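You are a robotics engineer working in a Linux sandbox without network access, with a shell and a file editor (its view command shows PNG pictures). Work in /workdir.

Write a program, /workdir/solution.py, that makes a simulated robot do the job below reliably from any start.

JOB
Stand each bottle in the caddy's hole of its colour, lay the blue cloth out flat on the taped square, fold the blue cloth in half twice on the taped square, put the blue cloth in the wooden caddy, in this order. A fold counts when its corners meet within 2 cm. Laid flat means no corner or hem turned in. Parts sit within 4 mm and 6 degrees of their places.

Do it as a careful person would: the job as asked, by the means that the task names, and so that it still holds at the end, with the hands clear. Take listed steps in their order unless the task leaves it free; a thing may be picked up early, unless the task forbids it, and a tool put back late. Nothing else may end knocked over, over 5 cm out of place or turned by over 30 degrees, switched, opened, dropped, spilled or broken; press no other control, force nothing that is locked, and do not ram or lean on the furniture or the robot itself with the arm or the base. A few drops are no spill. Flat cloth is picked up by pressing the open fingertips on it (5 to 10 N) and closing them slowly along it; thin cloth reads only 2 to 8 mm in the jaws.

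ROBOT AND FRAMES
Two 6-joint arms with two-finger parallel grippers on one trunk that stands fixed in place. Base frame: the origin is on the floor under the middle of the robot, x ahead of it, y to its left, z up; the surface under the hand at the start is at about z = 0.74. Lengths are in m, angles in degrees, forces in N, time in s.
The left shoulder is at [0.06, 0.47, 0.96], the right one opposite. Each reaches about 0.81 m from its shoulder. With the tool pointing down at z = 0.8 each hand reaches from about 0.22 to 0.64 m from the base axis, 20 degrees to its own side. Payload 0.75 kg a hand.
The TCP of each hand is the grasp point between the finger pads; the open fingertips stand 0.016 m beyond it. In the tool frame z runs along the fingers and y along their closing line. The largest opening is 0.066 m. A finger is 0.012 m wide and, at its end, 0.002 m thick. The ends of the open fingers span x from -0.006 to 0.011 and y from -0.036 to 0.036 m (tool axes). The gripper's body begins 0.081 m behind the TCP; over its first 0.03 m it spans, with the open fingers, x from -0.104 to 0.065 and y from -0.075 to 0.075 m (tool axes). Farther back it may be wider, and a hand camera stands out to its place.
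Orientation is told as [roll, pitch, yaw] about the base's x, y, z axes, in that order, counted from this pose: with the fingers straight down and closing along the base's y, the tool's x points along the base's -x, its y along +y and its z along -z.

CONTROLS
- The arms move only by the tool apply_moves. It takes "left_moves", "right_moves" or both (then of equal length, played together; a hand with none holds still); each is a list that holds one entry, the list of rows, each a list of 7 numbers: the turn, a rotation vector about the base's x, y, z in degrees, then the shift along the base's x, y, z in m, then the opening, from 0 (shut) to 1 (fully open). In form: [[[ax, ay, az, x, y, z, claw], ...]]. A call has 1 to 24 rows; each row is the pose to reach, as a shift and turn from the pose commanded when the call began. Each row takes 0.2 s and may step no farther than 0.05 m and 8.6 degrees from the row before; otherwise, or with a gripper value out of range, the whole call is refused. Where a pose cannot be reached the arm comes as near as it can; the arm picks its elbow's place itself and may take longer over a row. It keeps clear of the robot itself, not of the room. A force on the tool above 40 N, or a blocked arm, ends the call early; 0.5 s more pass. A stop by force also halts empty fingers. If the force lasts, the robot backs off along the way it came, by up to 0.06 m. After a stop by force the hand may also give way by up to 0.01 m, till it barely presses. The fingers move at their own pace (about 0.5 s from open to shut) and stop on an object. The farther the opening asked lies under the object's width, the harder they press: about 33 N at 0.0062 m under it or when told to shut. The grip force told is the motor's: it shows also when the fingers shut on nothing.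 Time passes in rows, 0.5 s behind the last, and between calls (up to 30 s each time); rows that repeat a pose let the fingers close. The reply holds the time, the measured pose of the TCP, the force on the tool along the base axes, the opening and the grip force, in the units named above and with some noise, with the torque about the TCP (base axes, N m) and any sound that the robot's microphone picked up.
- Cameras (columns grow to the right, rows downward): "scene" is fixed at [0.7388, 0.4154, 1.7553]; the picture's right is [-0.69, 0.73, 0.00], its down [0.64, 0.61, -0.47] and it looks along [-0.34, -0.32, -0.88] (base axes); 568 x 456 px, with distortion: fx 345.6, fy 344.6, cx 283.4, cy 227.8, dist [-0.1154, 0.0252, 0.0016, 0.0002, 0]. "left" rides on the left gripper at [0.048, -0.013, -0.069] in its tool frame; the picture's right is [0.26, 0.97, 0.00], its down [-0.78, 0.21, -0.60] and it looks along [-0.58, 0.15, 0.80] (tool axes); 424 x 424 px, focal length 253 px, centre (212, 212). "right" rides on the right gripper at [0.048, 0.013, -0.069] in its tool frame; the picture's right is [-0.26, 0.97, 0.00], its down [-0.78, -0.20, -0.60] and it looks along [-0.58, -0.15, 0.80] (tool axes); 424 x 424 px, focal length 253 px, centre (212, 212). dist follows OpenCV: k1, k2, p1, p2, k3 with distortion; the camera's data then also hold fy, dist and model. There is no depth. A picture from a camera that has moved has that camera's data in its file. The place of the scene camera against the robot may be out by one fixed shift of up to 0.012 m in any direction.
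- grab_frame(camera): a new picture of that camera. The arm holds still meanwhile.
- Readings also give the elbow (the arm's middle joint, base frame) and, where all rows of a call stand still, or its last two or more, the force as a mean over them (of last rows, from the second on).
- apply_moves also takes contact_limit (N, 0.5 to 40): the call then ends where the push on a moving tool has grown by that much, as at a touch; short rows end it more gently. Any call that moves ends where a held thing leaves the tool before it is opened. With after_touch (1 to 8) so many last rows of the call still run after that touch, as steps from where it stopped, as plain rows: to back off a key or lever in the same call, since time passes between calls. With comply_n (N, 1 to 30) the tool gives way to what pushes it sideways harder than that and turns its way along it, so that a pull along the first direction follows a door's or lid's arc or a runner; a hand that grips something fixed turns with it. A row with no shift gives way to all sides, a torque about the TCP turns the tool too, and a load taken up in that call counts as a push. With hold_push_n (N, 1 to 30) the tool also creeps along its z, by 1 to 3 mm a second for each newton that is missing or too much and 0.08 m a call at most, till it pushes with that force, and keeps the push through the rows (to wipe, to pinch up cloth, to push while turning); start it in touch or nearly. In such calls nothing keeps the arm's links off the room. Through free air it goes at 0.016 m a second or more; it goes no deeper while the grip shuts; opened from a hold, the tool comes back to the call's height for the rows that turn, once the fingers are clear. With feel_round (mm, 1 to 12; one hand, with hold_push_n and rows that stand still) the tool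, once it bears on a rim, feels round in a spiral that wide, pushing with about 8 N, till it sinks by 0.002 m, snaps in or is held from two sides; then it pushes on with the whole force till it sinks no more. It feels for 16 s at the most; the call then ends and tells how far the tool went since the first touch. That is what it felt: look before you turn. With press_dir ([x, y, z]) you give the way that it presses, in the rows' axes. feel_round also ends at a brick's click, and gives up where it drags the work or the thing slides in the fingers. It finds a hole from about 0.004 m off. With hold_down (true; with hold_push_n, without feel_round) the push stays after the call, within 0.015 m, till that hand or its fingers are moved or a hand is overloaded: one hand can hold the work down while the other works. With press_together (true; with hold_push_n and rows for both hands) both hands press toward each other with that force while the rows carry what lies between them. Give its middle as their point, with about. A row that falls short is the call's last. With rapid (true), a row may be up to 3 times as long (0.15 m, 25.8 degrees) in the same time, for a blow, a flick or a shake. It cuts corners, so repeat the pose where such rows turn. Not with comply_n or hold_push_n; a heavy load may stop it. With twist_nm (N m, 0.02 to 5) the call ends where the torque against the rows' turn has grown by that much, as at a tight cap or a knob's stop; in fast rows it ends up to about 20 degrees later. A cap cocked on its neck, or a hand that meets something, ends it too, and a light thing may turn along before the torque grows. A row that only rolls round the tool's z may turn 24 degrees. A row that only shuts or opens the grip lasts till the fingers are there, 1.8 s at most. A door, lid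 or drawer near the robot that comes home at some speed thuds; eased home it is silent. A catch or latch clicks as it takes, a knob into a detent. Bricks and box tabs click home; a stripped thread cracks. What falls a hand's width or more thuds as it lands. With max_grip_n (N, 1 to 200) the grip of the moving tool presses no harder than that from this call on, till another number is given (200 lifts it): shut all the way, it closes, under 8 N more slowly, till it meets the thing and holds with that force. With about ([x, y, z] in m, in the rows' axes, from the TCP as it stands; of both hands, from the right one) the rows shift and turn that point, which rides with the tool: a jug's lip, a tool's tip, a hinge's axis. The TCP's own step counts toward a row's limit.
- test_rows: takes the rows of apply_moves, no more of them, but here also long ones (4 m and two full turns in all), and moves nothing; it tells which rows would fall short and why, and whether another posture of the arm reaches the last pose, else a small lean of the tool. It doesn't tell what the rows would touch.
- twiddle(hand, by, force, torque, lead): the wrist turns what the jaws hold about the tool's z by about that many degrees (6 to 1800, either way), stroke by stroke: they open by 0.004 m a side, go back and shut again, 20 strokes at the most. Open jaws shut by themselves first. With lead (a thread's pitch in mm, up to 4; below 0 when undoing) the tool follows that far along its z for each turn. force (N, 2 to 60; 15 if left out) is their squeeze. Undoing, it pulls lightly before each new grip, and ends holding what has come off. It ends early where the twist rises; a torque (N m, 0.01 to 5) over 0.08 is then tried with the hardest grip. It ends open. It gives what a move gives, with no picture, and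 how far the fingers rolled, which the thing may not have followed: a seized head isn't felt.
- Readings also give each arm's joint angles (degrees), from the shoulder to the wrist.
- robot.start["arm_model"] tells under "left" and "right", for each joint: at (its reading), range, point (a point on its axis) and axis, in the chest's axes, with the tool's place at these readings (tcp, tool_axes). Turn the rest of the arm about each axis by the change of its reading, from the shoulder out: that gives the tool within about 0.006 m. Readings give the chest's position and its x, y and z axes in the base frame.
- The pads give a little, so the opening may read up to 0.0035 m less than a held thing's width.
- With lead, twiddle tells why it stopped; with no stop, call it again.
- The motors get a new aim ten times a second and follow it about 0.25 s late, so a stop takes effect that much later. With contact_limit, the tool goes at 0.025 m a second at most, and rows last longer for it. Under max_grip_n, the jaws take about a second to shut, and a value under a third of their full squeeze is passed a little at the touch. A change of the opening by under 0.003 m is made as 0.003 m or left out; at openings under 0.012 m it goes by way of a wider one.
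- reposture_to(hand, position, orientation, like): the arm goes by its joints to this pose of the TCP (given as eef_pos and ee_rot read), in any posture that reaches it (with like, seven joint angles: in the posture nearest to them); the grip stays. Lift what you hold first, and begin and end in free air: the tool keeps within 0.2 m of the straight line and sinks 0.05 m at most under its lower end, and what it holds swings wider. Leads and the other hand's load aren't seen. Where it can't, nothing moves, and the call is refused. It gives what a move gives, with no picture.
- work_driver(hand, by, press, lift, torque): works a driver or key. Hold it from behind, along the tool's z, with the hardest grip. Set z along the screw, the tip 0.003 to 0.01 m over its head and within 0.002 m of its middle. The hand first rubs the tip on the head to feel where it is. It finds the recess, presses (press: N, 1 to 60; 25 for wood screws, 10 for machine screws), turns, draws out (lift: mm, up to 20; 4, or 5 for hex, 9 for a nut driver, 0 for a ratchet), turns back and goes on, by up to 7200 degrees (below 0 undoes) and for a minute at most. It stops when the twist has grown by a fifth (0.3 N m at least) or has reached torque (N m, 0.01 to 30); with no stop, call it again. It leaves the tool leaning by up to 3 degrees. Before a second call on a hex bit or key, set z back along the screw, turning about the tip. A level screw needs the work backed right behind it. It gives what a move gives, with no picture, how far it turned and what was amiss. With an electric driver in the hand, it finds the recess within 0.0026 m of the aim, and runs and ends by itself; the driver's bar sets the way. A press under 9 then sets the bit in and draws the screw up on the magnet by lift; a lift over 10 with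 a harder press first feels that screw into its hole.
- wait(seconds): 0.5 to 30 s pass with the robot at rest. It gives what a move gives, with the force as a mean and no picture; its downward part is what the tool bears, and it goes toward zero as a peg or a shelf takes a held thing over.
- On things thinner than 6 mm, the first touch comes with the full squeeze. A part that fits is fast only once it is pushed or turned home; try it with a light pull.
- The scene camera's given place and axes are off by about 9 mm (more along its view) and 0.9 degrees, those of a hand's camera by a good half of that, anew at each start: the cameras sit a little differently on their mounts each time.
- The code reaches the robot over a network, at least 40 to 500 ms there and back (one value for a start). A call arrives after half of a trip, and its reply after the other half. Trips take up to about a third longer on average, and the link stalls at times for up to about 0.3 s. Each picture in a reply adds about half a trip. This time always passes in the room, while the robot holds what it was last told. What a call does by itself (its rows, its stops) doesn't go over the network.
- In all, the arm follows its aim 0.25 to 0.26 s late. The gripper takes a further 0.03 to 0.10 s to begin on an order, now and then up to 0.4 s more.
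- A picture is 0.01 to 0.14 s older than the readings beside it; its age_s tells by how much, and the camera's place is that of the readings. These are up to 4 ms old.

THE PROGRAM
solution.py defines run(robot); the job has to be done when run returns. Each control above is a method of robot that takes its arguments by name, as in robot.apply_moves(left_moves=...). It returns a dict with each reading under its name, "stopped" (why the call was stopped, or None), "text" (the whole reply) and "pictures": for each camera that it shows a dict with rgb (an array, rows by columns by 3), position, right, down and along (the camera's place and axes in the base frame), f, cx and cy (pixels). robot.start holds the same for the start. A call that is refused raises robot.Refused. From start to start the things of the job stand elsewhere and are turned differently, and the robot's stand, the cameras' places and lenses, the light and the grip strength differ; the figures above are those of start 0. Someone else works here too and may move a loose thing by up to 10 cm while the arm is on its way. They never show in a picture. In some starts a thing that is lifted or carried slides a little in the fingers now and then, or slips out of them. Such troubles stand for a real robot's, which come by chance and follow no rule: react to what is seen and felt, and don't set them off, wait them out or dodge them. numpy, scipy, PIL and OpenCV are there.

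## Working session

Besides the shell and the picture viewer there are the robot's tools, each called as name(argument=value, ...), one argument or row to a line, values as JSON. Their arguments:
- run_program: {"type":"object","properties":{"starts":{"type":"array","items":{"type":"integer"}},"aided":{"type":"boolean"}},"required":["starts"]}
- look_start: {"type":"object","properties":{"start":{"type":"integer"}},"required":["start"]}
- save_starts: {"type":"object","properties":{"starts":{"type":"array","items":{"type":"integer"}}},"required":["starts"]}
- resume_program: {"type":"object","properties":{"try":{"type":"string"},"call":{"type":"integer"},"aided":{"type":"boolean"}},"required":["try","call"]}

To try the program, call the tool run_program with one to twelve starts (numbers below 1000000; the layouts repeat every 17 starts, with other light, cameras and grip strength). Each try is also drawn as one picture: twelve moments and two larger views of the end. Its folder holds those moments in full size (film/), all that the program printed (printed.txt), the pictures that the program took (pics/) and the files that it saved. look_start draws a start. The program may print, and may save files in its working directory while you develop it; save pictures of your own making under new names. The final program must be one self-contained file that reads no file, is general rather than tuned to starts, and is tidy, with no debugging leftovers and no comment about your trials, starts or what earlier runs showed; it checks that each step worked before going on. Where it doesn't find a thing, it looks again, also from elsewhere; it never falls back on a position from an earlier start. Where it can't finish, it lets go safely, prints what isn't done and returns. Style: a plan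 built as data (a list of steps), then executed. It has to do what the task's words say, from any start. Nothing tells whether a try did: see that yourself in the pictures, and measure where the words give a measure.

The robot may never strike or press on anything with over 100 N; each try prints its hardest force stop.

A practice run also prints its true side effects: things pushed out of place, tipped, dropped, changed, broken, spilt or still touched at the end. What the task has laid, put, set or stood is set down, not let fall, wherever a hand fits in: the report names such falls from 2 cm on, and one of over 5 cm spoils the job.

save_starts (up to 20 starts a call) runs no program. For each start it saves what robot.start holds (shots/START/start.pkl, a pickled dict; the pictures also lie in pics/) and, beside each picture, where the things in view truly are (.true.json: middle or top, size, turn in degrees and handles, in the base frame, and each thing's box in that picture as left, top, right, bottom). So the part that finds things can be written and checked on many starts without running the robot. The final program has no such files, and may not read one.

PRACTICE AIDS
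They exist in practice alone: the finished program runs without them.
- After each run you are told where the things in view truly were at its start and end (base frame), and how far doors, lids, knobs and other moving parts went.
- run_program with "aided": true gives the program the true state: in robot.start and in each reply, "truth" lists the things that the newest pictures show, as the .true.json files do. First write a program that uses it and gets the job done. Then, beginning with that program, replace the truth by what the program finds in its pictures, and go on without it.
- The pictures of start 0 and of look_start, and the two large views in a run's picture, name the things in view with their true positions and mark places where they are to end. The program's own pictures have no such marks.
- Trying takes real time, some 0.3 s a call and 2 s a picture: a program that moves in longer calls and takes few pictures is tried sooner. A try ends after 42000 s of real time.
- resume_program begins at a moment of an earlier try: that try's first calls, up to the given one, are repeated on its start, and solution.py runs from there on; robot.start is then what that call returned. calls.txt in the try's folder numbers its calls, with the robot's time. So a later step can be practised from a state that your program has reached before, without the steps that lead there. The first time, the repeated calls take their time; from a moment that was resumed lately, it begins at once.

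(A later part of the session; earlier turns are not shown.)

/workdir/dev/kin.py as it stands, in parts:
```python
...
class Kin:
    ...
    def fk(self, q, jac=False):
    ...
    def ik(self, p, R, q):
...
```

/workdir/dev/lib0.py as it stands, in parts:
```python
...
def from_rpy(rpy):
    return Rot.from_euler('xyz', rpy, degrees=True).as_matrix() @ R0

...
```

View /workdir/tmp/sheet.png

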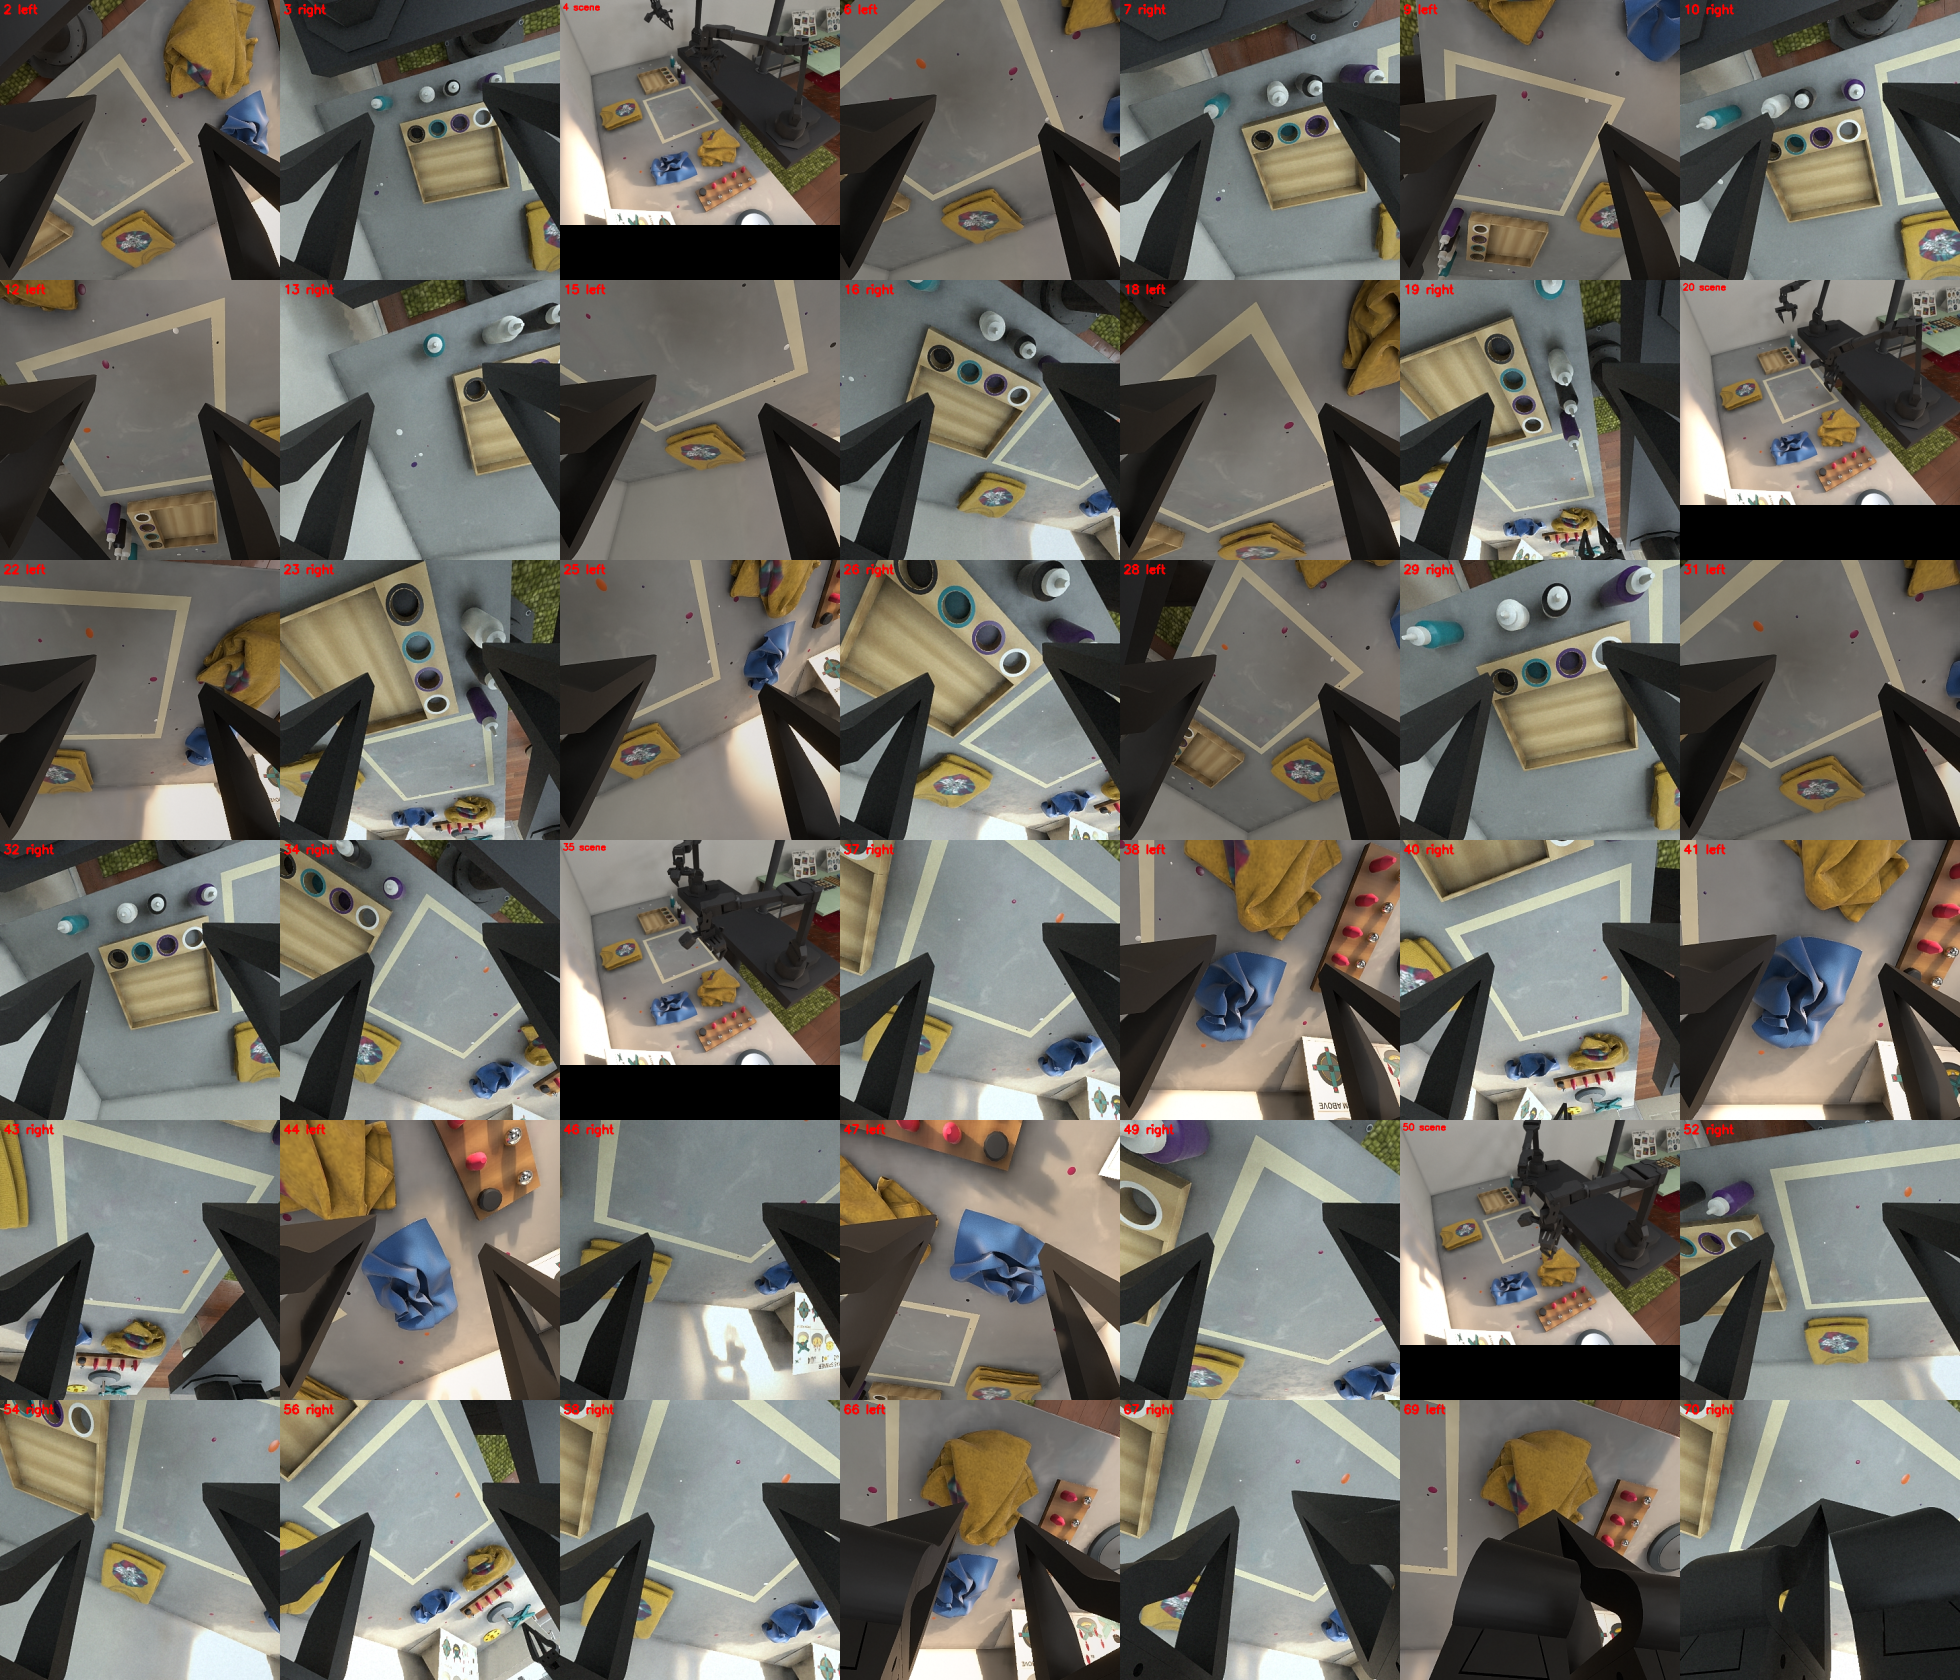

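```bash
cd /workdir/dev && cat > cam.py <<'EOF'
import numpy as np, cv2
from scipy.spatial.transform import Rotation as Rot
from scipy.optimize import least_squares
from scipy.ndimage import uniform_filter1d, gaussian_filter1d
TABLE = 0.74
class View:
    def __init__(self, pic):
        self.rgb = np.ascontiguousarray(pic['rgb'])
        self.p = np.array(pic['position'], float)
        self.R = Rot.from_matrix(np.array([pic['right'], pic['down'], pic['along']]).T).as_matrix()
        self.f = np.array([pic['f'], pic.get('fy', pic['f'])]); self.c = np.array([pic['cx'], pic['cy']]) - 0.5
        self.dist = np.array(pic['dist'], float) if pic.get('dist') is not None else None
    def project(self, P):
        Q = (np.asarray(P, float) - self.p) @ self.R
        xy = Q[..., :2] / np.maximum(Q[..., 2:], 1e-3)
        if self.dist is not None:
            k1, k2, p1, p2, k3 = self.dist
            x, y = xy[..., 0], xy[..., 1]; r2 = np.minimum(x * x + y * y, 2.0)
            k = 1 + r2 * (k1 + r2 * (k2 + r2 * k3))
            xy = np.stack([x * k + 2 * p1 * x * y + p2 * (r2 + 2 * x * x), y * k + p1 * (r2 + 2 * y * y) + 2 * p2 * x * y], -1)
        return xy * self.f + self.c
    def rays(self, uv):
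        uv = np.asarray(uv, float)
        xy = (uv - self.c) / self.f
        if self.dist is not None:
            xy = cv2.undistortPoints(xy.reshape(-1, 1, 2), np.eye(3), self.dist).reshape(uv.shape)
        return np.concatenate([xy, np.ones_like(xy[..., :1])], -1) @ self.R.T
    def hit(self, uv, z=TABLE):
        d = self.rays(uv)
        return self.p + d * ((z - self.p[2]) / np.minimum(d[..., 2:], -1e-3))
    def sample(self, img, P):
        uv = self.project(P).astype(np.float32)
        return cv2.remap(img, uv[..., 0], uv[..., 1], cv2.INTER_LINEAR)
    def top(self, x0, x1, y0, y1, res=0.001, z=TABLE, img=None):
        X, Y = np.meshgrid(np.arange(x1, x0, -res), np.arange(y1, y0, -res), indexing='ij')
        return self.sample(self.rgb if img is None else img, np.stack([X, Y, X * 0 + z], -1))

def tape_points(v, sq, reach, half=(0.16, 0.18), W=0.02):
    L = np.log(cv2.GaussianBlur(v.rgb.astype(np.float32), (0, 0), 0.7) + 4)
    feat = np.dstack([(L[..., 0] + L[..., 1]) / 2 - L[..., 2], (L[..., 0] + L[..., 1]) / 2, np.ones(L.shape[:2], np.float32)])
    res = 0.001
    off = np.arange(-reach - W, reach + W + 1e-9, res)
    Rz = Rot.from_euler('z', sq[2]).as_matrix()
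    out = []
    for ax in (0, 1):
        for sg in (-1, 1):
            t = np.arange(-half[1 - ax] + 0.025, half[1 - ax] - 0.024, 0.008)
            P = np.zeros((len(t), len(off), 3)); P[..., ax] = sg * half[ax] + off; P[..., 1 - ax] = t[:, None]
            P = P @ Rz.T + [sq[0], sq[1], TABLE]
            S = v.sample(feat, P)
            n = int(W / res)
            mid = uniform_filter1d(S, int(n * 0.6), axis=1); fl = uniform_filter1d(S, int(n * 0.3), axis=1)
            k = int(n * 0.8)
            a, b = np.roll(fl, k, 1), np.roll(fl, -k, 1)
            d = np.minimum(mid - a, mid - b)
            sc = np.minimum(d[..., 0] / 0.15, d[..., 1] / 0.2) - np.abs(a - b)[..., 1] - 2*np.abs(a - b)[..., 0]
            sc[(a[..., 2] < 0.999) | (b[..., 2] < 0.999)] = -1
            sc[:, :n] = sc[:, -n:] = -1
            G = gaussian_filter1d(S[..., 1] + S[..., 0], 1.0, axis=1, order=1)
            for i in range(len(t)):
                j = sc[i].argmax()
                if sc[i, j] < 0.4: continue
                e = []
                for s, lo, hi in ((1, j - k, j - 3), (-1, j + 3, j + k)):
                    g = np.maximum(s * G[i, lo:hi + 1], 0); g = np.maximum(g - 0.4 * g.max(), 0)
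                    e.append(lo + (g * np.arange(len(g))).sum() / (g.sum() + 1e-9))
                for s, ee in zip((-1, 1), e):
                    Q = P[i, 0] + (P[i, 1] - P[i, 0]) * ee
                    out.append((*v.project(Q), ax, sg * half[ax] + s * W / 2, s * sg))
    return np.array(out).reshape(-1, 5)

def fit_tape(v, sq, **kw):
    p0, R0 = v.p.copy(), v.R.copy()
    x = np.zeros(6)
    for reach, sc in ((0.05, 0.008), (0.025, 0.003), (0.008, 0.001)):
        pts = tape_points(v, sq, reach, **kw)
        if len(pts) < 20: return None
        def res(x, full=True):
            v.p = p0 + x[:3]; v.R = Rot.from_rotvec(x[3:]).as_matrix() @ R0
            Q = v.hit(pts[:, :2]) - [sq[0], sq[1], 0]
            r = Q[np.arange(len(Q)), pts[:, 2].astype(int)] - pts[:, 3]
            return np.r_[r, x[:3] / 0.02 * sc * 0.3, x[3:] / 0.08 * sc * 0.3] if full else r
        s = least_squares(res, x, loss='cauchy', f_scale=sc); x = s.x
        r = res(x, False)
    return x, pts, r, s
EOF
cat > t2.py <<'EOF'
import pickle,sys
from cam import *
from lib0 import from_rpy
np.set_printoptions(suppress=True,linewidth=200)
ims=[]
for st in sys.argv[1:]:
  for e in pickle.load(open(f'../runs/004_start{st}/log.pkl','rb')):
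    if not ((e['cam']=='left' and e['n']<=31) or (e['cam']=='right' and 34<=e['n']<=58) or e['cam']=='scene'): continue
    sq=[t for t in e['truth'] if t['name']=='taped square'][0]['top']
    v=View(e['pic']); p0,R0=v.p.copy(),v.R.copy()
    o=fit_tape(v,(sq[0],sq[1],0))
    if o is None: print('none'); continue
    x,pts,r,s=o
    ok=np.abs(r)<0.003
    msg=f"{e['n']:3d} {e['cam']:5s} n={ok.sum()}/{len(r)} rms={r[ok].std()*1000:.2f} wid={np.mean(r[ok]*pts[ok,4]*np.sign(pts[ok,3]))*2000:.1f} dp={np.round(x[:3]*1000,1)} dr={np.round(np.degrees(x[3:]),2)}"
    if e['cam']!='scene':
        h=e['cam']; T=from_rpy(e['state'][h+'_ee_rot']); tp=np.array(e['state'][h+'_eef_pos'])
        D=v.R@R0.T
        tcp=v.p+D@(tp-p0)
        msg+=f" | tool dr={np.round(np.degrees(x[3:])@T,2)} tcp(base)={np.round((tcp-tp)*1000,1)} tcp(tool)={np.round((tcp-tp)@T*1000,1)}"
    print(msg)
    if len(ims)<4: ims.append(v.top(0.22,0.66,-0.22,0.22)[...,::-1])
cv2.imwrite('../tmp/a.png',np.hstack(ims))
EOF
python3 t2.py 3 0
```

```text
  2 left  n=193/194 rms=0.27 wid=-0.3 dp=[-3.5 -9.  -1.1] dr=[ 4.2  -3.23 -0.47] | tool dr=[-5.16  1.11 -0.58] tcp(base)=[ 0.8 -3.5 -0.4] tcp(tool)=[-3.2 -1.7 -0.2]
  4 scene n=291/292 rms=0.46 wid=0.6 dp=[ -1.3  -2.4 -11. ] dr=[ 0.63  0.13 -0.12]
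  6 left  n=177/178 rms=0.26 wid=-0.3 dp=[-2.6 -8.4 -0.2] dr=[ 4.16 -2.67 -1.19] | tool dr=[-4.84  1.1   1.12] tcp(base)=[ 0.2 -4.2  0.2] tcp(tool)=[-3.1 -2.9 -0.2]
  9 left  n=210/212 rms=0.29 wid=-0.3 dp=[-5.2 -5.1  3.7] dr=[ 4.76 -2.3  -0.88] | tool dr=[-2.35  4.79  0.54] tcp(base)=[-2.9  0.8  0.5] tcp(tool)=[ 0.8 -3.  -0.3]
 12 left  n=204/206 rms=0.27 wid=-0.3 dp=[-6.3 -3.   5. ] dr=[ 4.62 -2.53 -0.43] | tool dr=[0.08 5.28 0.23] tcp(base)=[-3.5  2.9  0.9] tcp(tool)=[ 0.7 -4.5 -0.8]
 15 left  n=116/118 rms=0.24 wid=-0.2 dp=[-7.5 -8.8 -1.4] dr=[ 4.14 -2.65 -1.63] | tool dr=[-4.07  1.13  3.  ] tcp(base)=[-6.2 -6.7 -1.5] tcp(tool)=[ 0.1 -9.   1.7]
 18 left  n=150/150 rms=0.32 wid=-0.3 dp=[-2.5 -5.2 -0.5] dr=[ 3.6  -2.48 -2.98] | tool dr=[-4.32  0.85  2.92] tcp(base)=[-0.8 -3.1 -0.1] tcp(tool)=[-1.6 -2.7  0.2]
 20 scene n=263/264 rms=0.48 wid=0.6 dp=[ -1.2  -2.4 -11.1] dr=[ 0.63  0.14 -0.13]
 22 left  n=181/182 rms=0.28 wid=-0.3 dp=[  2.7 -11.5   1.1] dr=[ 3.71 -2.56 -1.33] | tool dr=[-4.14 -1.86  1.26] tcp(base)=[ 6.  -8.1  3.8] tcp(tool)=[-7.3 -6.9 -4. ]
 25 left  n=109/110 rms=0.18 wid=-0.0 dp=[ -3.9 -17.1   6.4] dr=[ 3.64 -3.03  0.3 ] | tool dr=[-4.66 -0.67 -0.57] tcp(base)=[ -0.7 -12.9  10. ] tcp(tool)=[ -5.8  -7.7 -13.3]
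 28 left  n=226/228 rms=0.29 wid=-0.3 dp=[-6.3 -8.7  1.7] dr=[ 4.92 -2.    0.31] | tool dr=[-3.58  3.66 -1.42] tcp(base)=[-3.6 -2.4 -1.7] tcp(tool)=[-1.  -3.6  2.8]
 31 left  n=171/172 rms=0.25 wid=-0.3 dp=[-2.5 -8.7  0.1] dr=[ 4.17 -2.66 -1.28] | tool dr=[-4.87  1.1   1.08] tcp(base)=[ 0.3 -4.5  0.4] tcp(tool)=[-3.4 -3.  -0.5]
 34 right n=215/216 rms=0.27 wid=-0.3 dp=[ 6.2 -0.   3.5] dr=[ 0.36  1.8  -1.72] | tool dr=[-1.86  0.89  1.43] tcp(base)=[ 4.4 -0.5  2.7] tcp(tool)=[-2.  -3.6 -3.1]
 35 scene n=225/226 rms=0.51 wid=0.7 dp=[ -0.5  -2.8 -10.7] dr=[ 0.66  0.17 -0.14]
 37 right n=183/184 rms=0.27 wid=-0.4 dp=[ 6.5 -1.4  4.6] dr=[ 0.47  2.01 -2.15] | tool dr=[-1.77  1.07  2.14] tcp(base)=[ 5.  -2.3  3.4] tcp(tool)=[-1.8 -5.2 -3.5]
 40 right n=217/218 rms=0.30 wid=-0.4 dp=[3.7 1.9 3. ] dr=[ 0.9   1.46 -1.96] | tool dr=[-1.49 -0.98  1.9 ] tcp(base)=[3.5 2.7 3.6] tcp(tool)=[-2.7 -3.3 -3.7]
 43 right n=216/218 rms=0.38 wid=-0.5 dp=[1.4 2.  3.2] dr=[ 0.96  1.31 -1.84] | tool dr=[-0.64 -1.53  1.82] tcp(base)=[1.4 3.6 4.4] tcp(tool)=[-2.6 -2.9 -4.4]
 46 right n=119/120 rms=0.23 wid=-0.2 dp=[ 3.5 -1.5  5.6] dr=[ 0.63  1.96 -2.56] | tool dr=[-0.91  0.92  3.01] tcp(base)=[ 3.5 -3.4  4.2] tcp(tool)=[-1.4 -4.9 -3.9]
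 49 right n=149/150 rms=0.34 wid=-0.3 dp=[ 5.8 -1.4  4.7] dr=[ 0.27  1.7  -2.93] | tool dr=[-1.38  1.    2.94] tcp(base)=[ 5.  -3.2  3.5] tcp(tool)=[-1.3 -5.8 -3.5]
 50 scene n=187/188 rms=0.48 wid=0.6 dp=[ -0.7  -2.6 -10.8] dr=[ 0.65  0.15 -0.14]
 52 right n=202/202 rms=0.27 wid=-0.3 dp=[ 8.9 -2.5  9.2] dr=[ 0.24  2.76 -2.36] | tool dr=[-0.73  2.72  2.3 ] tcp(base)=[ 5.2 -4.1  6.9] tcp(tool)=[-4.4 -5.1 -6.8]
 54 right n=140/140 rms=0.17 wid=-0.0 dp=[ 4.5  1.8 12.8] dr=[ 0.19  2.37 -2.07] | tool dr=[-1.34  2.54  1.3 ] tcp(base)=[ 1.7 -0.1 10.5] tcp(tool)=[-1.5 -4.3 -9.6]
 56 right n=235/236 rms=0.27 wid=-0.4 dp=[ 6.9 -0.2  3.6] dr=[ 0.64  1.67 -1.17] | tool dr=[-1.79 -0.33  1.12] tcp(base)=[5.8 0.4 3.9] tcp(tool)=[-2.4 -4.1 -5.2]
 58 right n=171/172 rms=0.30 wid=-0.4 dp=[ 6.3 -1.6  4.7] dr=[ 0.44  1.99 -2.19] | tool dr=[-1.76  1.09  2.16] tcp(base)=[ 4.8 -2.6  3.5] tcp(tool)=[-1.5 -5.2 -3.6]
  2 left  n=213/214 rms=0.32 wid=0.2 dp=[8.  1.7 2.2] dr=[1.37 1.31 0.68] | tool dr=[ 0.24  1.88 -0.68] tcp(base)=[6.4 3.9 1.1] tcp(tool)=[-0.9  7.4 -1.4]
  4 scene n=291/292 rms=0.33 wid=0.4 dp=[ -3.4  -0.9 -10.7] dr=[ 0.11 -0.39 -0.47]
  6 left  n=190/190 rms=0.29 wid=-0.0 dp=[7.9 3.1 4.8] dr=[1.48 1.72 0.56] | tool dr=[ 0.18  2.26 -0.6 ] tcp(base)=[6.  5.3 3. ] tcp(tool)=[-0.5  8.  -3.1]
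  9 left  n=217/218 rms=0.38 wid=0.2 dp=[4.3 0.3 0.9] dr=[0.94 1.62 0.66] | tool dr=[ 1.63  0.9  -0.69] tcp(base)=[ 2.8  1.5 -0.1] tcp(tool)=[ 1.5  2.8 -0.1]
 12 left  n=215/224 rms=0.35 wid=-0.0 dp=[2.  1.3 1.4] dr=[0.9  1.55 0.76] | tool dr=[ 1.78 -0.01 -0.78] tcp(base)=[0.8 2.2 1.1] tcp(tool)=[ 2.3 -0.5 -1.1]
 15 left  n=123/124 rms=0.30 wid=0.1 dp=[5.2 3.  2.1] dr=[1.2  1.55 0.54] | tool dr=[ 0.07  1.93 -0.63] tcp(base)=[ 4.1  4.6 -0.2] tcp(tool)=[ 0.4  6.1 -0. ]
 18 left  n=152/152 rms=0.43 wid=0.3 dp=[7.2 2.4 3.2] dr=[1.24 1.32 0.62] | tool dr=[ 0.06  1.8  -0.64] tcp(base)=[5.8 4.4 1.8] tcp(tool)=[-1.   7.2 -1.9]
 20 scene n=261/262 rms=0.39 wid=0.4 dp=[ -3.6  -1.2 -10.4] dr=[ 0.13 -0.4  -0.48]
 22 left  n=193/194 rms=0.23 wid=-0.0 dp=[11.5  3.3  7.6] dr=[1.67 2.25 0.68] | tool dr=[-1.24  2.52 -0.67] tcp(base)=[8.6 6.  5.9] tcp(tool)=[-7.4  7.4 -5.9]
 25 left  n=135/136 rms=0.18 wid=-0.0 dp=[14.9 -2.3 11. ] dr=[1.76 2.5  1.73] | tool dr=[-0.27  3.44 -0.66] tcp(base)=[11.9  1.4  8.8] tcp(tool)=[-9.6  9.6 -6. ]
 28 left  n=235/236 rms=0.35 wid=0.1 dp=[5.8 1.7 1.7] dr=[1.2  1.39 0.22] | tool dr=[ 0.88  1.49 -0.66] tcp(base)=[4.2 3.2 0.5] tcp(tool)=[ 1.5  4.7 -1.9]
 31 left  n=184/184 rms=0.28 wid=0.0 dp=[9.1 2.9 4.3] dr=[1.3  1.88 0.5 ] | tool dr=[ 0.44  2.24 -0.52] tcp(base)=[7.  4.8 2.5] tcp(tool)=[-1.4  8.3 -2.7]
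 34 right n=150/150 rms=0.57 wid=0.8 dp=[7.2 6.3 6.5] dr=[-2.14 -2.75  2.81] | tool dr=[ 3.92 -0.14 -2.17] tcp(base)=[9.9 5.1 7.3] tcp(tool)=[-8.9 -4.1 -9.1]
 35 scene n=289/290 rms=0.34 wid=0.4 dp=[ -3.7  -0.6 -11.1] dr=[ 0.09 -0.4  -0.48]
 37 right n=136/136 rms=0.54 wid=0.4 dp=[5.3 4.2 4.9] dr=[-2.03 -2.87  3.77] | tool dr=[ 3.52 -0.51 -3.74] tcp(base)=[7.  4.5 6. ] tcp(tool)=[-8.  -1.8 -6.2]
 40 right n=182/182 rms=0.60 wid=0.7 dp=[7.  9.4 4.3] dr=[-2.45 -2.33  3.3 ] | tool dr=[ 2.38  2.62 -3.13] tcp(base)=[7.2 6.9 2.6] tcp(tool)=[-6.9 -7.  -3.1]
 43 right n=164/164 rms=0.35 wid=0.3 dp=[ 2.7 13.2  5. ] dr=[-2.44 -2.36  3.05] | tool dr=[ 0.81  3.38 -2.95] tcp(base)=[3.1 9.4 2.4] tcp(tool)=[-6.7 -7.2 -2.5]
 46 right n=50/50 rms=0.35 wid=0.1 dp=[ 17.4  23.5 -13.7] dr=[-2.08 -3.56  3.95] | tool dr=[ 2.59 -0.97 -4.99] tcp(base)=[ 17.7  25.4 -11.8] tcp(tool)=[-25.5   5.1  20.6]
 49 right n=123/126 rms=0.59 wid=0.6 dp=[6.2 2.2 3.5] dr=[-1.17 -2.65  5.18] | tool dr=[ 2.78 -0.99 -5.15] tcp(base)=[7.1 4.5 4.9] tcp(tool)=[-8.1 -1.8 -5. ]
 50 scene n=291/292 rms=0.33 wid=0.4 dp=[ -4.4  -1.6 -10. ] dr=[ 0.15 -0.45 -0.48]
 52 right n=122/122 rms=0.48 wid=0.4 dp=[ 6.3 -4.1  4.8] dr=[-0.57 -2.24  4.01] | tool dr=[ 1.01 -2.16 -3.97] tcp(base)=[ 9.3 -1.4  6.7] tcp(tool)=[-8.8 -3.1 -6.8]
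 54 right n=60/60 rms=0.23 wid=0.0 dp=[24.6  5.7  4.4] dr=[-1.76 -0.65  2.24] | tool dr=[ 1.85 -0.43 -2.21] tcp(base)=[25.5  6.1  5.3] tcp(tool)=[-25.2  -8.7  -2.7]
 56 right n=194/194 rms=0.36 wid=0.3 dp=[ 5.   7.3 -0.8] dr=[-2.22 -2.71  1.99] | tool dr=[ 3.31  1.63 -1.61] tcp(base)=[ 6.7  4.9 -2.1] tcp(tool)=[-7.  -5.   0.8]
 58 right n=114/114 rms=0.45 wid=0.4 dp=[6.  5.2 4.4] dr=[-1.95 -2.76  3.86] | tool dr=[ 3.45 -0.5  -3.77] tcp(base)=[7.7 5.6 5.5] tcp(tool)=[-9.2 -1.5 -5.8]
```

```bash
cd /workdir/dev && cat > t3.py <<'EOF'
import pickle,sys,os
from cam import *
from kin import *
from lib0 import from_rpy
np.set_printoptions(suppress=True,linewidth=200)
if not os.path.exists('../tmp/cal.pkl'):
  D={}
  for st in [0,1,2,3,4,5,6,7,8,9,11,16]:
    s0=pickle.load(open(f'../runs/004_start{st}/calls.pkl','rb'))['start']
    for e in pickle.load(open(f'../runs/004_start{st}/log.pkl','rb')):
        if not ((e['cam']=='left' and e['n']<=31) or (e['cam']=='right' and e['n']<=58)): continue
        sq=[t for t in e['truth'] if t['name']=='taped square'][0]['top']
        v=View(e['pic']); p0,R0=v.p.copy(),v.R.copy()
        o=fit_tape(v,(sq[0],sq[1],0))
        if o is None: continue
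        x,pts,r,s=o; ok=np.abs(r)<0.002
        if ok.sum()<100 or ok.mean()<0.9: continue
        h=e['cam']
        D.setdefault((st,h),dict(model=s0['arm_model'][h],sq=sq,v=[]))['v'].append(dict(n=e['n'],p0=p0,R0=R0,pts=pts[ok],x=x,q=np.array(e['state'][h+'_joint angles'])[J],tp=np.array(e['state'][h+'_eef_pos']),T=from_rpy(e['state'][h+'_ee_rot'])))
  pickle.dump(D,open('../tmp/cal.pkl','wb'))
D=pickle.load(open('../tmp/cal.pkl','rb'))
def fit(d,mode):
    K=Kin(d['model'],np.array([0,0,0.96]))
    for o in d['v']: o['J']=K.fk(o['q'],True)[2]
    def pose(x,o):
        Jm=o['J']
        w=Jm[3:]@x[:6]
        if mode==0: dp=Jm[:3]@x[:6]
        elif mode==1: dp=Jm[:3,:3]@x[:3]
        elif mode>=2: dp=Jm[:3]@x[12:18]
        if mode==3: dp=dp+x[18:21]
        E=Rot.from_rotvec(w).as_matrix()
        p=o['tp']+dp+E@(o['p0']-o['tp']+o['T']@x[6:9])
        R=E@Rot.from_rotvec(o['T']@x[9:12]).as_matrix()@o['R0']
        return p,R,dp
    def res(x,full=True):
        out=[]
        for o in d['v']:
            p,R,_=pose(x,o); pts=o['pts']
            ray=np.c_[(pts[:,:2]-211.5)/253.2,np.ones(len(pts))]@R.T
            Q=p+ray*((TABLE-p[2])/ray[:,2:])-d['sq']
            out.append(Q[np.arange(len(Q)),pts[:,2].astype(int)]-pts[:,3])
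        if not full: return out
        return np.concatenate(out+[x*0.03])
    s=least_squares(res,np.zeros(21))
    return s.x,res(s.x,False),[pose(s.x,o)[2] for o in d['v']]
if __name__=='__main__':
  for k,d in D.items():
    msg=f'{k} n={len(d["v"])} '
    for mode in range(4):
        x,r,dp=fit(d,mode); msg+=f'{np.concatenate(r).std()*1000:.2f} '
        if mode==2: m2=f"dq={np.round(np.degrees(x[:6]),1)} dqp={np.round(np.degrees(x[12:18]),1)} mount={np.round(x[6:9]*1000,1)} {np.round(np.degrees(x[9:12]),1)}"
    print(msg,m2)
EOF
python3 t3.py
```

```text
(0, 'left') n=10 1.00 1.17 0.94 0.93  dq=[-0.3  0.2  0.2  0.3  1.1  3. ] dqp=[ 0.2  0.6 -0.5 -1.5  2.  -0. ] mount=[-4.4  4.5 -5. ] [-0.2  0.5  2.7]
(0, 'right') n=10 1.03 1.73 0.96 0.87  dq=[ 3.   0.7  0.7 -3.8 -2.2  7.9] dqp=[ 1.9  0.1  0.4 -3.8 -2.  -0. ] mount=[ -2.3 -11.5  -8.4] [-0.2  0.  -8.2]
(1, 'left') n=10 0.66 0.82 0.55 0.53  dq=[-0.4 -0.1 -0.1  2.   1.4  1.4] dqp=[-0.4  0.3 -0.6  0.8  1.8  0. ] mount=[0.1 1.  2.7] [0.  0.  4.1]
(1, 'right') n=1 0.30 0.30 0.30 0.30  dq=[-0.1  0.1  0.1 -1.6  0.1  0.1] dqp=[ 0.   0.   0.1  0.   0.  -0. ] mount=[-1.1  0.7  3.7] [-0.   1.7  0.1]
(2, 'left') n=10 0.76 1.52 0.59 0.37  dq=[-0.1 -0.1 -0.1 -2.8  2.3 -3.5] dqp=[ 1.6  0.9 -0.8 -5.5  1.1  0. ] mount=[-2.5 -0.7 -4.2] [-0.4  0.  -3. ]
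(2, 'right') n=15 0.91 0.99 0.80 0.47  dq=[ 0.1  0.1  0.1  1.1 -1.6 -0.8] dqp=[ 0.1  0.1 -0.4  1.2 -0.1  0. ] mount=[-2.1 -0.8  4.7] [-0.4  0.1 -1.1]
(3, 'left') n=10 0.67 1.82 0.58 0.49  dq=[ 0.9  0.   0.  -4.5  1.1 -6.2] dqp=[ 2.   0.8 -0.5 -6.   0.2  0. ] mount=[ -4.2 -12.   -5.2] [-0.2  0.5 -6.7]
(3, 'right') n=14 0.47 0.94 0.45 0.40  dq=[-0.6  0.   0.   2.   0.5 -5.8] dqp=[-1.   0.1 -0.   2.2  0.5 -0. ] mount=[-5.   1.1 -4.4] [0.2 0.2 7. ]
(4, 'left') n=10 0.66 0.63 0.55 0.44  dq=[ 0.4  0.2  0.2 -0.2 -2.3  9.3] dqp=[ 0.2  0.2 -0.   0.4 -0.9  0. ] mount=[-4.8  5.2  2.7] [-0.4  0.4  6.1]
(4, 'right') n=13 1.02 1.60 0.82 0.48  dq=[ 1.9 -0.3 -0.3 -4.  -1.9 -1.1] dqp=[ 1.5  0.1  0.1 -2.4 -1.9 -0. ] mount=[-5.1  6.   4.2] [0.1 0.3 3.4]
(5, 'left') n=10 1.06 1.46 0.84 0.47  dq=[-0.4 -0.2 -0.2 -1.   3.5 -3. ] dqp=[ 1.   0.7 -0.4 -4.2  2.   0. ] mount=[-3.9  4.3  7.5] [-0.2  0.4 -2.4]
(5, 'right') n=13 0.84 1.50 0.69 0.62  dq=[-1.1 -0.1 -0.1  3.5  1.8  4.6] dqp=[-1.1  0.1 -0.7  2.7  1.4  0. ] mount=[ 0.6 -8.3  9.7] [-0.4 -0.2 -6.5]
(6, 'left') n=10 0.99 1.58 0.92 0.92  dq=[-0.2  0.   0.  -1.5  2.   9.8] dqp=[ 1.1  0.9 -1.  -4.2  2.6 -0. ] mount=[-4.3 11.1  0.3] [-0.4  0.8 11. ]
(6, 'right') n=5 0.67 0.85 0.52 0.26  dq=[ 0.6  0.1  0.1 -3.4 -3.5 -3.1] dqp=[ 2.3  2.1 -2.6 -4.3  1.2 -0. ] mount=[ 3.   5.1 -9.5] [ 0.3  0.2 -2. ]
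(7, 'left') n=10 0.75 0.72 0.68 0.42  dq=[ 0.7 -0.  -0.   0.1 -0.8 -3.2] dqp=[-0.1  0.1 -0.4  1.3  0.4 -0. ] mount=[ 0.5 -4.6 -4.4] [ 0.4  0.2 -4.9]
(7, 'right') n=14 0.77 0.83 0.71 0.60  dq=[ 0.2 -0.  -0.  -1.2 -0.1  4.7] dqp=[ 0.1  0.6 -0.5 -0.8  0.3  0. ] mount=[ 4.  -4.4 -4.6] [-0.2  0.  -4.4]
(8, 'left') n=10 2.18 2.61 1.79 0.59  dq=[ 0.5  0.5  0.5  2.6 -5.7 -3.7] dqp=[-1.7  0.1 -0.9  7.2 -0.3  0. ] mount=[ 0.5 -8.1 -3.7] [-0.7  0.2 -7.3]
(8, 'right') n=13 0.82 0.85 0.72 0.38  dq=[ 0.1 -0.  -0.   0.2  2.   1.4] dqp=[-0.6 -0.1  0.4  0.8  0.8  0. ] mount=[-5.4 -7.2  5.4] [-0.4  0.1 -1.9]
(9, 'left') n=10 0.54 0.88 0.43 0.38  dq=[-0.3  0.2  0.2  1.4 -1.6 -0.5] dqp=[-0.5 -0.1  0.2  2.1 -0.4  0. ] mount=[-5.3 -4.8  5.5] [ 0.3 -0.2 -2.9]
(9, 'right') n=13 0.75 1.78 0.65 0.54  dq=[-1.4  0.1  0.1  4.6  0.1  0. ] dqp=[-1.4  0.  -0.6  3.5  1.3 -0. ] mount=[ 5.6  0.5 -5.7] [ 0.1 -0.1  2.2]
(11, 'left') n=10 0.53 0.77 0.47 0.40  dq=[-0.4  0.2  0.2  1.  -1.5 -4.1] dqp=[-0.5 -0.  -0.   1.4 -0.2  0. ] mount=[-0.6 -8.1  1. ] [ 0.7  0.4 -4.9]
(11, 'right') n=13 0.90 1.41 0.81 0.64  dq=[-0.7  0.1  0.1  1.9 -1.4  0.5] dqp=[-0.6  0.2 -0.4  2.4  0.   0. ] mount=[ 0.2 -0.3 -5.2] [ 0.  -0.4  1.4]
(16, 'left') n=10 0.52 1.68 0.41 0.34  dq=[-1.3  0.1  0.1  3.7 -1.5 -5.9] dqp=[-1.2  0.1 -0.4  3.9 -0.1  0. ] mount=[ 0.5 -0.7 -0.8] [-0.4 -0.2 -1.6]
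(16, 'right') n=4 0.24 0.25 0.22 0.18  dq=[ 0.6 -0.2 -0.2 -1.3 -0.7  2. ] dqp=[ 0.4 -0.1  0.3 -0.1 -1.6 -0. ] mount=[ 8.5  5.2 -4.3] [-0.4  0.1  2.1]
```

```bash
cd /workdir/dev && cat > t4.py <<'EOF'
import pickle,sys,os
from kin import *
from lib0 import from_rpy
np.set_printoptions(suppress=True,linewidth=200)
for st in sys.argv[1:]:
    d=pickle.load(open(f'../runs/004_start{st}/calls.pkl','rb')); s0=d['start']
    for h in ['left']:
        K=Kin(s0['arm_model'][h],np.array(s0['chest position']))
        qp=K.at
        print('start',s0[h+'_eef_pos'],s0[h+'_ee_rot'],s0[h+'_force'])
        for c in d['calls']:
            if h not in c['rows']: continue
            S=c['state']; q=np.array(S[h+'_joint angles'])[J]
            qm,_=K.ik(np.array(S[h+'_eef_pos']),from_rpy(S[h+'_ee_rot']),q)
            qc,e=K.ik(*c['cmd'][h],q)
            rows=c['rows'][h]
            ql=K.ik(*rows[-2][:2],q)[0] if len(rows)>1 else qp
            Jm=K.fk(q,True)[2]
            tau=Jm.T@np.r_[S[h+'_force'],S[h+'_torque']]
            print(c['n'],'err',np.round(qc-qm,1),'lastmove',np.round(qc-ql,1),'tau',np.round(tau,2))
            qp=qc
EOF
python3 t4.py 0 3
```

```text
start [0.3443, 0.082, 0.9841] [0.6, 0.4, -0.1] [-0.5, -0.6, -0.9]
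1 err [ 0.3 -1.6  1.3 -1.1 -0.5 -0.2] lastmove [-0.2 -1.9  1.  -0.5  2.2 -7.4] tau [ 0.03 -0.13 -2.55  0.1  -2.05  0.03]
5 err [ 0.3  1.2 -0.9 -1.1 -0.7  0.7] lastmove [-0.   3.8 -1.2 -0.1 -5.1  1.2] tau [ 0.27  1.25  3.33  0.12  2.18 -0.01]
8 err [ 0.5 -2.8  1.5 -1.4 -2.3  0.4] lastmove [ -2.5  -0.3  -1.1  -0.    1.4 -10. ] tau [-0.22  1.85  1.13 -0.12 -0.22  0.01]
11 err [ 0.3 -0.7  1.8 -0.9 -2.8  0.1] lastmove [ 0.2  3.1 -3.9 -0.   0.7 -4.8] tau [0.11 1.2  3.29 0.06 2.39 0.02]
14 err [ 0.6 -1.7  0.8 -1.8 -1.   1.8] lastmove [ 1.8 -1.3  2.3 -2.3 -2.8 10.4] tau [-0.31 -0.12 -3.08 -0.07 -1.95 -0.02]
17 err [ 0.6 -0.4  0.3 -0.9 -0.6  1.1] lastmove [0.8 0.5 2.6 0.5 0.2 0.6] tau [ 0.06  0.16 -2.18 -0.02 -1.65 -0.04]
21 err [ 0.1 -0.4 -0.5 -0.1  0.2  0.3] lastmove [ 1.3  0.5 -5.   0.   4.6  8.3] tau [-0.47  1.22  1.95 -0.18  0.66  0.04]
24 err [ 0.3  1.1 -0.8 -1.   0.4  0.2] lastmove [ 0.5  4.5 -8.  -4.8  5.4 -6.1] tau [-0.56  0.91  2.89  0.21  2.07  0.01]
27 err [ 0.5 -0.7  1.5 -1.2 -1.3 -0.8] lastmove [-3.1  2.7 -5.1  3.8  4.7 -6.5] tau [ 0.6   0.89  2.91 -0.09  2.42  0.05]
30 err [ 0.5 -1.5  0.3 -1.3 -0.6  0.9] lastmove [ 4.1  0.5  3.9 -3.7 -5.3 10.7] tau [ 0.02 -0.23 -3.18  0.06 -2.31  0.01]
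33 err [-0.1 -1.5  0.6 -0.4 -0.2  0.4] lastmove [-6.  -1.2  0.1  0.3  2.6  1.7] tau [ 0.16  1.01 -0.17  0.05 -0.89 -0.03]
36 err [ 0.3  0.8 -0.3 -0.5 -0.1  0.2] lastmove [-0.8  5.3 -6.   0.2  1.9 -0.8] tau [0.43 0.83 2.88 0.05 1.7  0.04]
39 err [ 0.   1.2 -1.3 -0.9 -0.1 -0. ] lastmove [-0.2  1.9 -1.8 -0.  -0.1 -0.2] tau [0.37 1.33 3.38 0.06 2.39 0.04]
42 err [ 0.4 -2.1  1.4 -1.4 -2.2  0.3] lastmove [-1.7 -2.6  3.4 -0.4 -2.9 -8.9] tau [ 0.22 -0.67 -3.36  0.15 -2.05  0.01]
45 err [ 0.4 -0.6  1.8 -0.9 -3.1  0.4] lastmove [-0.6  0.8 -1.4  0.5  0.3 -5.2] tau [-0.36  0.61  2.83 -0.16  1.85 -0.02]
48 err [ 0.9 -2.1  2.  -1.3 -1.8  1.2] lastmove [ 1.6 -3.3  1.9  0.   1.4  9.1] tau [ 0.04 -0.25 -2.87  0.01 -2.13 -0.01]
51 err [ 0.4  1.3  0.1 -0.7 -0.6  0.7] lastmove [ 2.1  2.  -0.3  0.  -1.7  9.6] tau [-0.49 -1.33 -0.93 -0.15  0.13  0.  ]
53 err [-0.   1.2 -0.8  0.2  0.   0.1] lastmove [ 1.4  1.1 -1.7  0.   0.6  8.9] tau [-0.05  0.53  2.63  0.02  1.52  0.01]
55 err [-0.3 -1.   0.7 -0.1 -0.1 -0.5] lastmove [-0.5 -2.2  0.6 -0.   1.6 -3.3] tau [-0.05  0.29 -1.92 -0.02 -1.69  0.03]
57 err [ 0.4 -1.3  0.5 -0.5 -0.3 -0. ] lastmove [ 0.4 -0.7 -1.2  1.1  4.2 -1.9] tau [-0.52  1.67  0.92 -0.37 -0.62  0.04]
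61 err [ 0.2 -0.2  0.4 -0.2 -0.4  0.1] lastmove [ -0.    2.5  12.4   0.  -14.9  -1.2] tau [ 0.11 -0.85 -0.83  0.19  0.13  0.02]
62 err [ 0.1 -1.6 -0.9 -0.2  0.4  0.1] lastmove [ 0.  -1.4 -4.1 -0.   5.5  0.5] tau [-0.12  1.15  1.04 -0.17 -0.21 -0.01]
63 err [ 0.2 -2.1 -0.6 -0.2  0.2  0.4] lastmove [ 0.  -0.9 -4.7  0.   5.6  0.5] tau [ 0.23  1.19  0.76  0.13 -0.48  0.02]
64 err [ 0.1 -1.3  0.6 -0.2 -0.7  0. ] lastmove [-0.   0.9  4.7 -0.  -5.6 -0.5] tau [-0.55 -0.44 -2.19 -0.11 -1.01  0.05]
65 err [ 0.1 -1.3  0.3 -0.1 -0.3  0. ] lastmove [0. 0. 0. 0. 0. 0.] tau [-0.09  0.03 -1.28  0.06 -0.9   0.01]
68 err [ 0.1 -1.3  0.2 -0.  -0.3  0. ] lastmove [0. 0. 0. 0. 0. 0.] tau [ 0.16 -0.17 -0.97  0.12 -0.61 -0.04]
start [0.2881, 0.0329, 1.0414] [0.7, 0.3, -0.1] [0.4, -0.1, 0.4]
1 err [ 0.7 -1.6  1.1 -1.1 -0.8  0.3] lastmove [-1.6 -2.   2.8 -0.7  0.6 -8.8] tau [ 0.36 -0.07 -2.48  0.26 -1.99 -0.03]
5 err [ 0.5  1.3 -1.2 -1.4 -0.6  1.1] lastmove [-0.   3.8 -1.2 -0.1 -5.1  1.2] tau [-0.09  0.56  2.67 -0.06  1.93  0.  ]
8 err [ 0.5 -2.7  1.4 -1.4 -2.3  0.2] lastmove [ -2.5  -0.3  -1.1  -0.    1.4 -10. ] tau [-0.19  1.75  0.89 -0.06 -0.32  0.04]
11 err [ 0.5 -1.3  3.  -0.9 -3.8  0.1] lastmove [ 0.2  3.1 -3.9 -0.   0.7 -4.8] tau [ 0.29  1.28  3.21  0.09  2.36 -0.01]
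14 err [ 0.8 -1.4  0.2 -1.9 -1.   2. ] lastmove [ 1.8 -1.3  2.4 -2.3 -2.8 10.4] tau [ 0.05 -0.12 -2.6   0.06 -1.63 -0.  ]
17 err [ 1.  -0.  -0.3 -1.3 -0.1  1.8] lastmove [0.8 0.5 2.6 0.5 0.2 0.6] tau [-0.21 -0.06 -1.75 -0.14 -1.25 -0.04]
21 err [ 0.4  0.2 -1.7 -0.7  0.8  0.8] lastmove [ 1.3  0.5 -5.   0.   4.5  8.3] tau [0.47 1.03 0.93 0.31 0.05 0.01]
24 err [ 0.3  1.  -0.2 -1.2 -0.3  0.3] lastmove [ 0.5  4.5 -8.1 -4.8  5.4 -6.1] tau [-0.62  0.87  2.67  0.21  1.92 -0.02]
27 err [ 0.4 -0.5  1.8 -1.4 -2.1 -0.8] lastmove [-3.1  2.7 -5.1  3.8  4.7 -6.5] tau [ 0.72  1.34  2.97 -0.13  2.18  0.08]
30 err [ 0.6 -1.3  0.5 -1.6 -1.1  1. ] lastmove [ 4.1  0.5  3.9 -3.7 -5.3 10.7] tau [ 0.04 -0.13 -2.95  0.08 -2.17 -0.02]
33 err [ 0.5 -0.9  0.5 -0.7 -0.3  1. ] lastmove [-6.  -1.1  0.1  0.3  2.6  1.7] tau [ 0.01  0.14 -2.52  0.13 -2.    0.  ]
36 err [ 0.3  1.5 -1.3 -0.7  0.3  0.2] lastmove [-0.8  5.3 -6.   0.2  2.  -0.8] tau [ 0.29  0.43  2.63 -0.06  1.74  0.01]
39 err [ 0.3  1.6 -1.6 -0.9 -0.3  0.2] lastmove [-0.2  1.9 -1.8 -0.  -0.1 -0.2] tau [ 0.13  0.96  2.77 -0.    2.05  0.04]
42 err [ 0.6 -2.2  1.9 -1.8 -2.5  1. ] lastmove [-1.7 -2.6  3.4 -0.4 -2.9 -8.9] tau [ 0.44 -0.24 -2.76  0.2  -1.85  0.01]
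45 err [ 0.2 -0.6  2.1 -0.5 -3.6  0.1] lastmove [-0.6  0.8 -1.4  0.5  0.3 -5.2] tau [ 0.67  0.68  2.98  0.21  1.95 -0.  ]
48 err [ 0.6 -1.5  1.6 -1.3 -2.1  1. ] lastmove [ 1.6 -3.3  1.9  0.   1.4  9. ] tau [-0.1   0.29 -2.13 -0.03 -1.84 -0.01]
51 err [ 0.4  1.5 -0.4 -1.  -0.4  0.9] lastmove [ 2.1  2.  -0.3  0.  -1.7  9.6] tau [-0.2  -1.4  -0.73 -0.01  0.29  0.02]
53 err [ 0.3  1.8 -1.4 -0.3  0.4  0.8] lastmove [ 1.4  1.1 -1.7  0.   0.6  8.9] tau [-0.24  0.33  2.41 -0.11  1.44 -0.04]
55 err [ 0.5 -0.4  0.1 -0.8 -0.2  0.6] lastmove [-0.5 -2.2  0.6 -0.   1.6 -3.3] tau [ 0.33  0.19 -2.19  0.11 -1.8  -0.03]
57 err [ 0.8 -1.   0.2 -0.6 -0.5  0.1] lastmove [ 0.4 -0.7 -1.2  1.1  4.2 -1.9] tau [ 0.01  1.28  0.65 -0.06 -0.56  0.03]
61 err [-0.1  0.4 -0.4 -0.2  0.2 -0.3] lastmove [ -0.    2.5  12.4   0.  -14.9  -1.2] tau [ 0.08 -0.7  -0.61  0.14  0.17  0.04]
62 err [-0.  -1.1 -1.5 -0.3  0.8  0.1] lastmove [ 0.  -1.4 -4.2 -0.   5.5  0.5] tau [ 0.11  1.2   1.1   0.03 -0.18 -0.02]
63 err [-0.  -1.6 -1.3 -0.2  0.7  0.1] lastmove [ 0.  -0.9 -4.7  0.   5.6  0.5] tau [-0.17  1.23  0.6  -0.17 -0.53 -0.02]
64 err [-0.1 -0.7 -0.7 -0.2  0.1 -0.4] lastmove [-0.   0.9  4.7 -0.  -5.6 -0.5] tau [-0.42 -0.1  -1.91 -0.13 -1.04  0.01]
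65 err [-0.2 -0.6 -0.9 -0.2  0.2 -0.1] lastmove [0. 0. 0. 0. 0. 0.] tau [-0.17  0.34  0.28 -0.12 -0.2   0.02]
68 err [-0.2 -0.6 -0.9 -0.2  0.1 -0.1] lastmove [0. 0. 0. 0. 0. 0.] tau [ 0.14  0.17 -0.53  0.16 -0.4   0.01]
```

```bash
cd /workdir/dev && cat > t5.py <<'EOF'
import pickle,sys,os
from cam import *
from lib0 import from_rpy
rows=[]
for st in (0,3,8):
    L=pickle.load(open(f'../runs/004_start{st}/log.pkl','rb'))
    ims=[]
    for n in (31,58):
        e=[e for e in L if e['n']==n][0]; h=e['cam']; v=View(e['pic'])
        T=from_rpy(e['state'][h+'_ee_rot']); tp=np.array(e['state'][h+'_eef_pos'])
        im=(255*(v.rgb[100:260,70:380,::-1]/255.)**0.6).astype(np.uint8); im=cv2.resize(im,None,fx=3,fy=3,interpolation=cv2.INTER_CUBIC)
        for x in (-0.006,0.011):
            for y in (-0.036,-0.033,0.033,0.036):
                u=v.project(tp+T@[x,y,0.016]); cv2.circle(im,(int((u[0]-70+.5)*3),int((u[1]-100+.5)*3)),3,(0,0,255) if x>0 else (0,255,0),-1)
        print(st,h,np.round((v.p-tp)@T,4))
        ims.append(im)
    rows.append(np.hstack(ims))
cv2.imwrite('../tmp/a.png',np.vstack(rows))
EOF
python3 t5.py
```

```text
0 left [ 0.048  -0.0135 -0.0689]
0 right [ 0.0465  0.0119 -0.068 ]
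3 left [ 0.0478 -0.0132 -0.0684]
3 right [ 0.0469  0.0117 -0.0675]
8 left [ 0.0487 -0.0143 -0.0687]
8 right [ 0.0482  0.0111 -0.0661]
```

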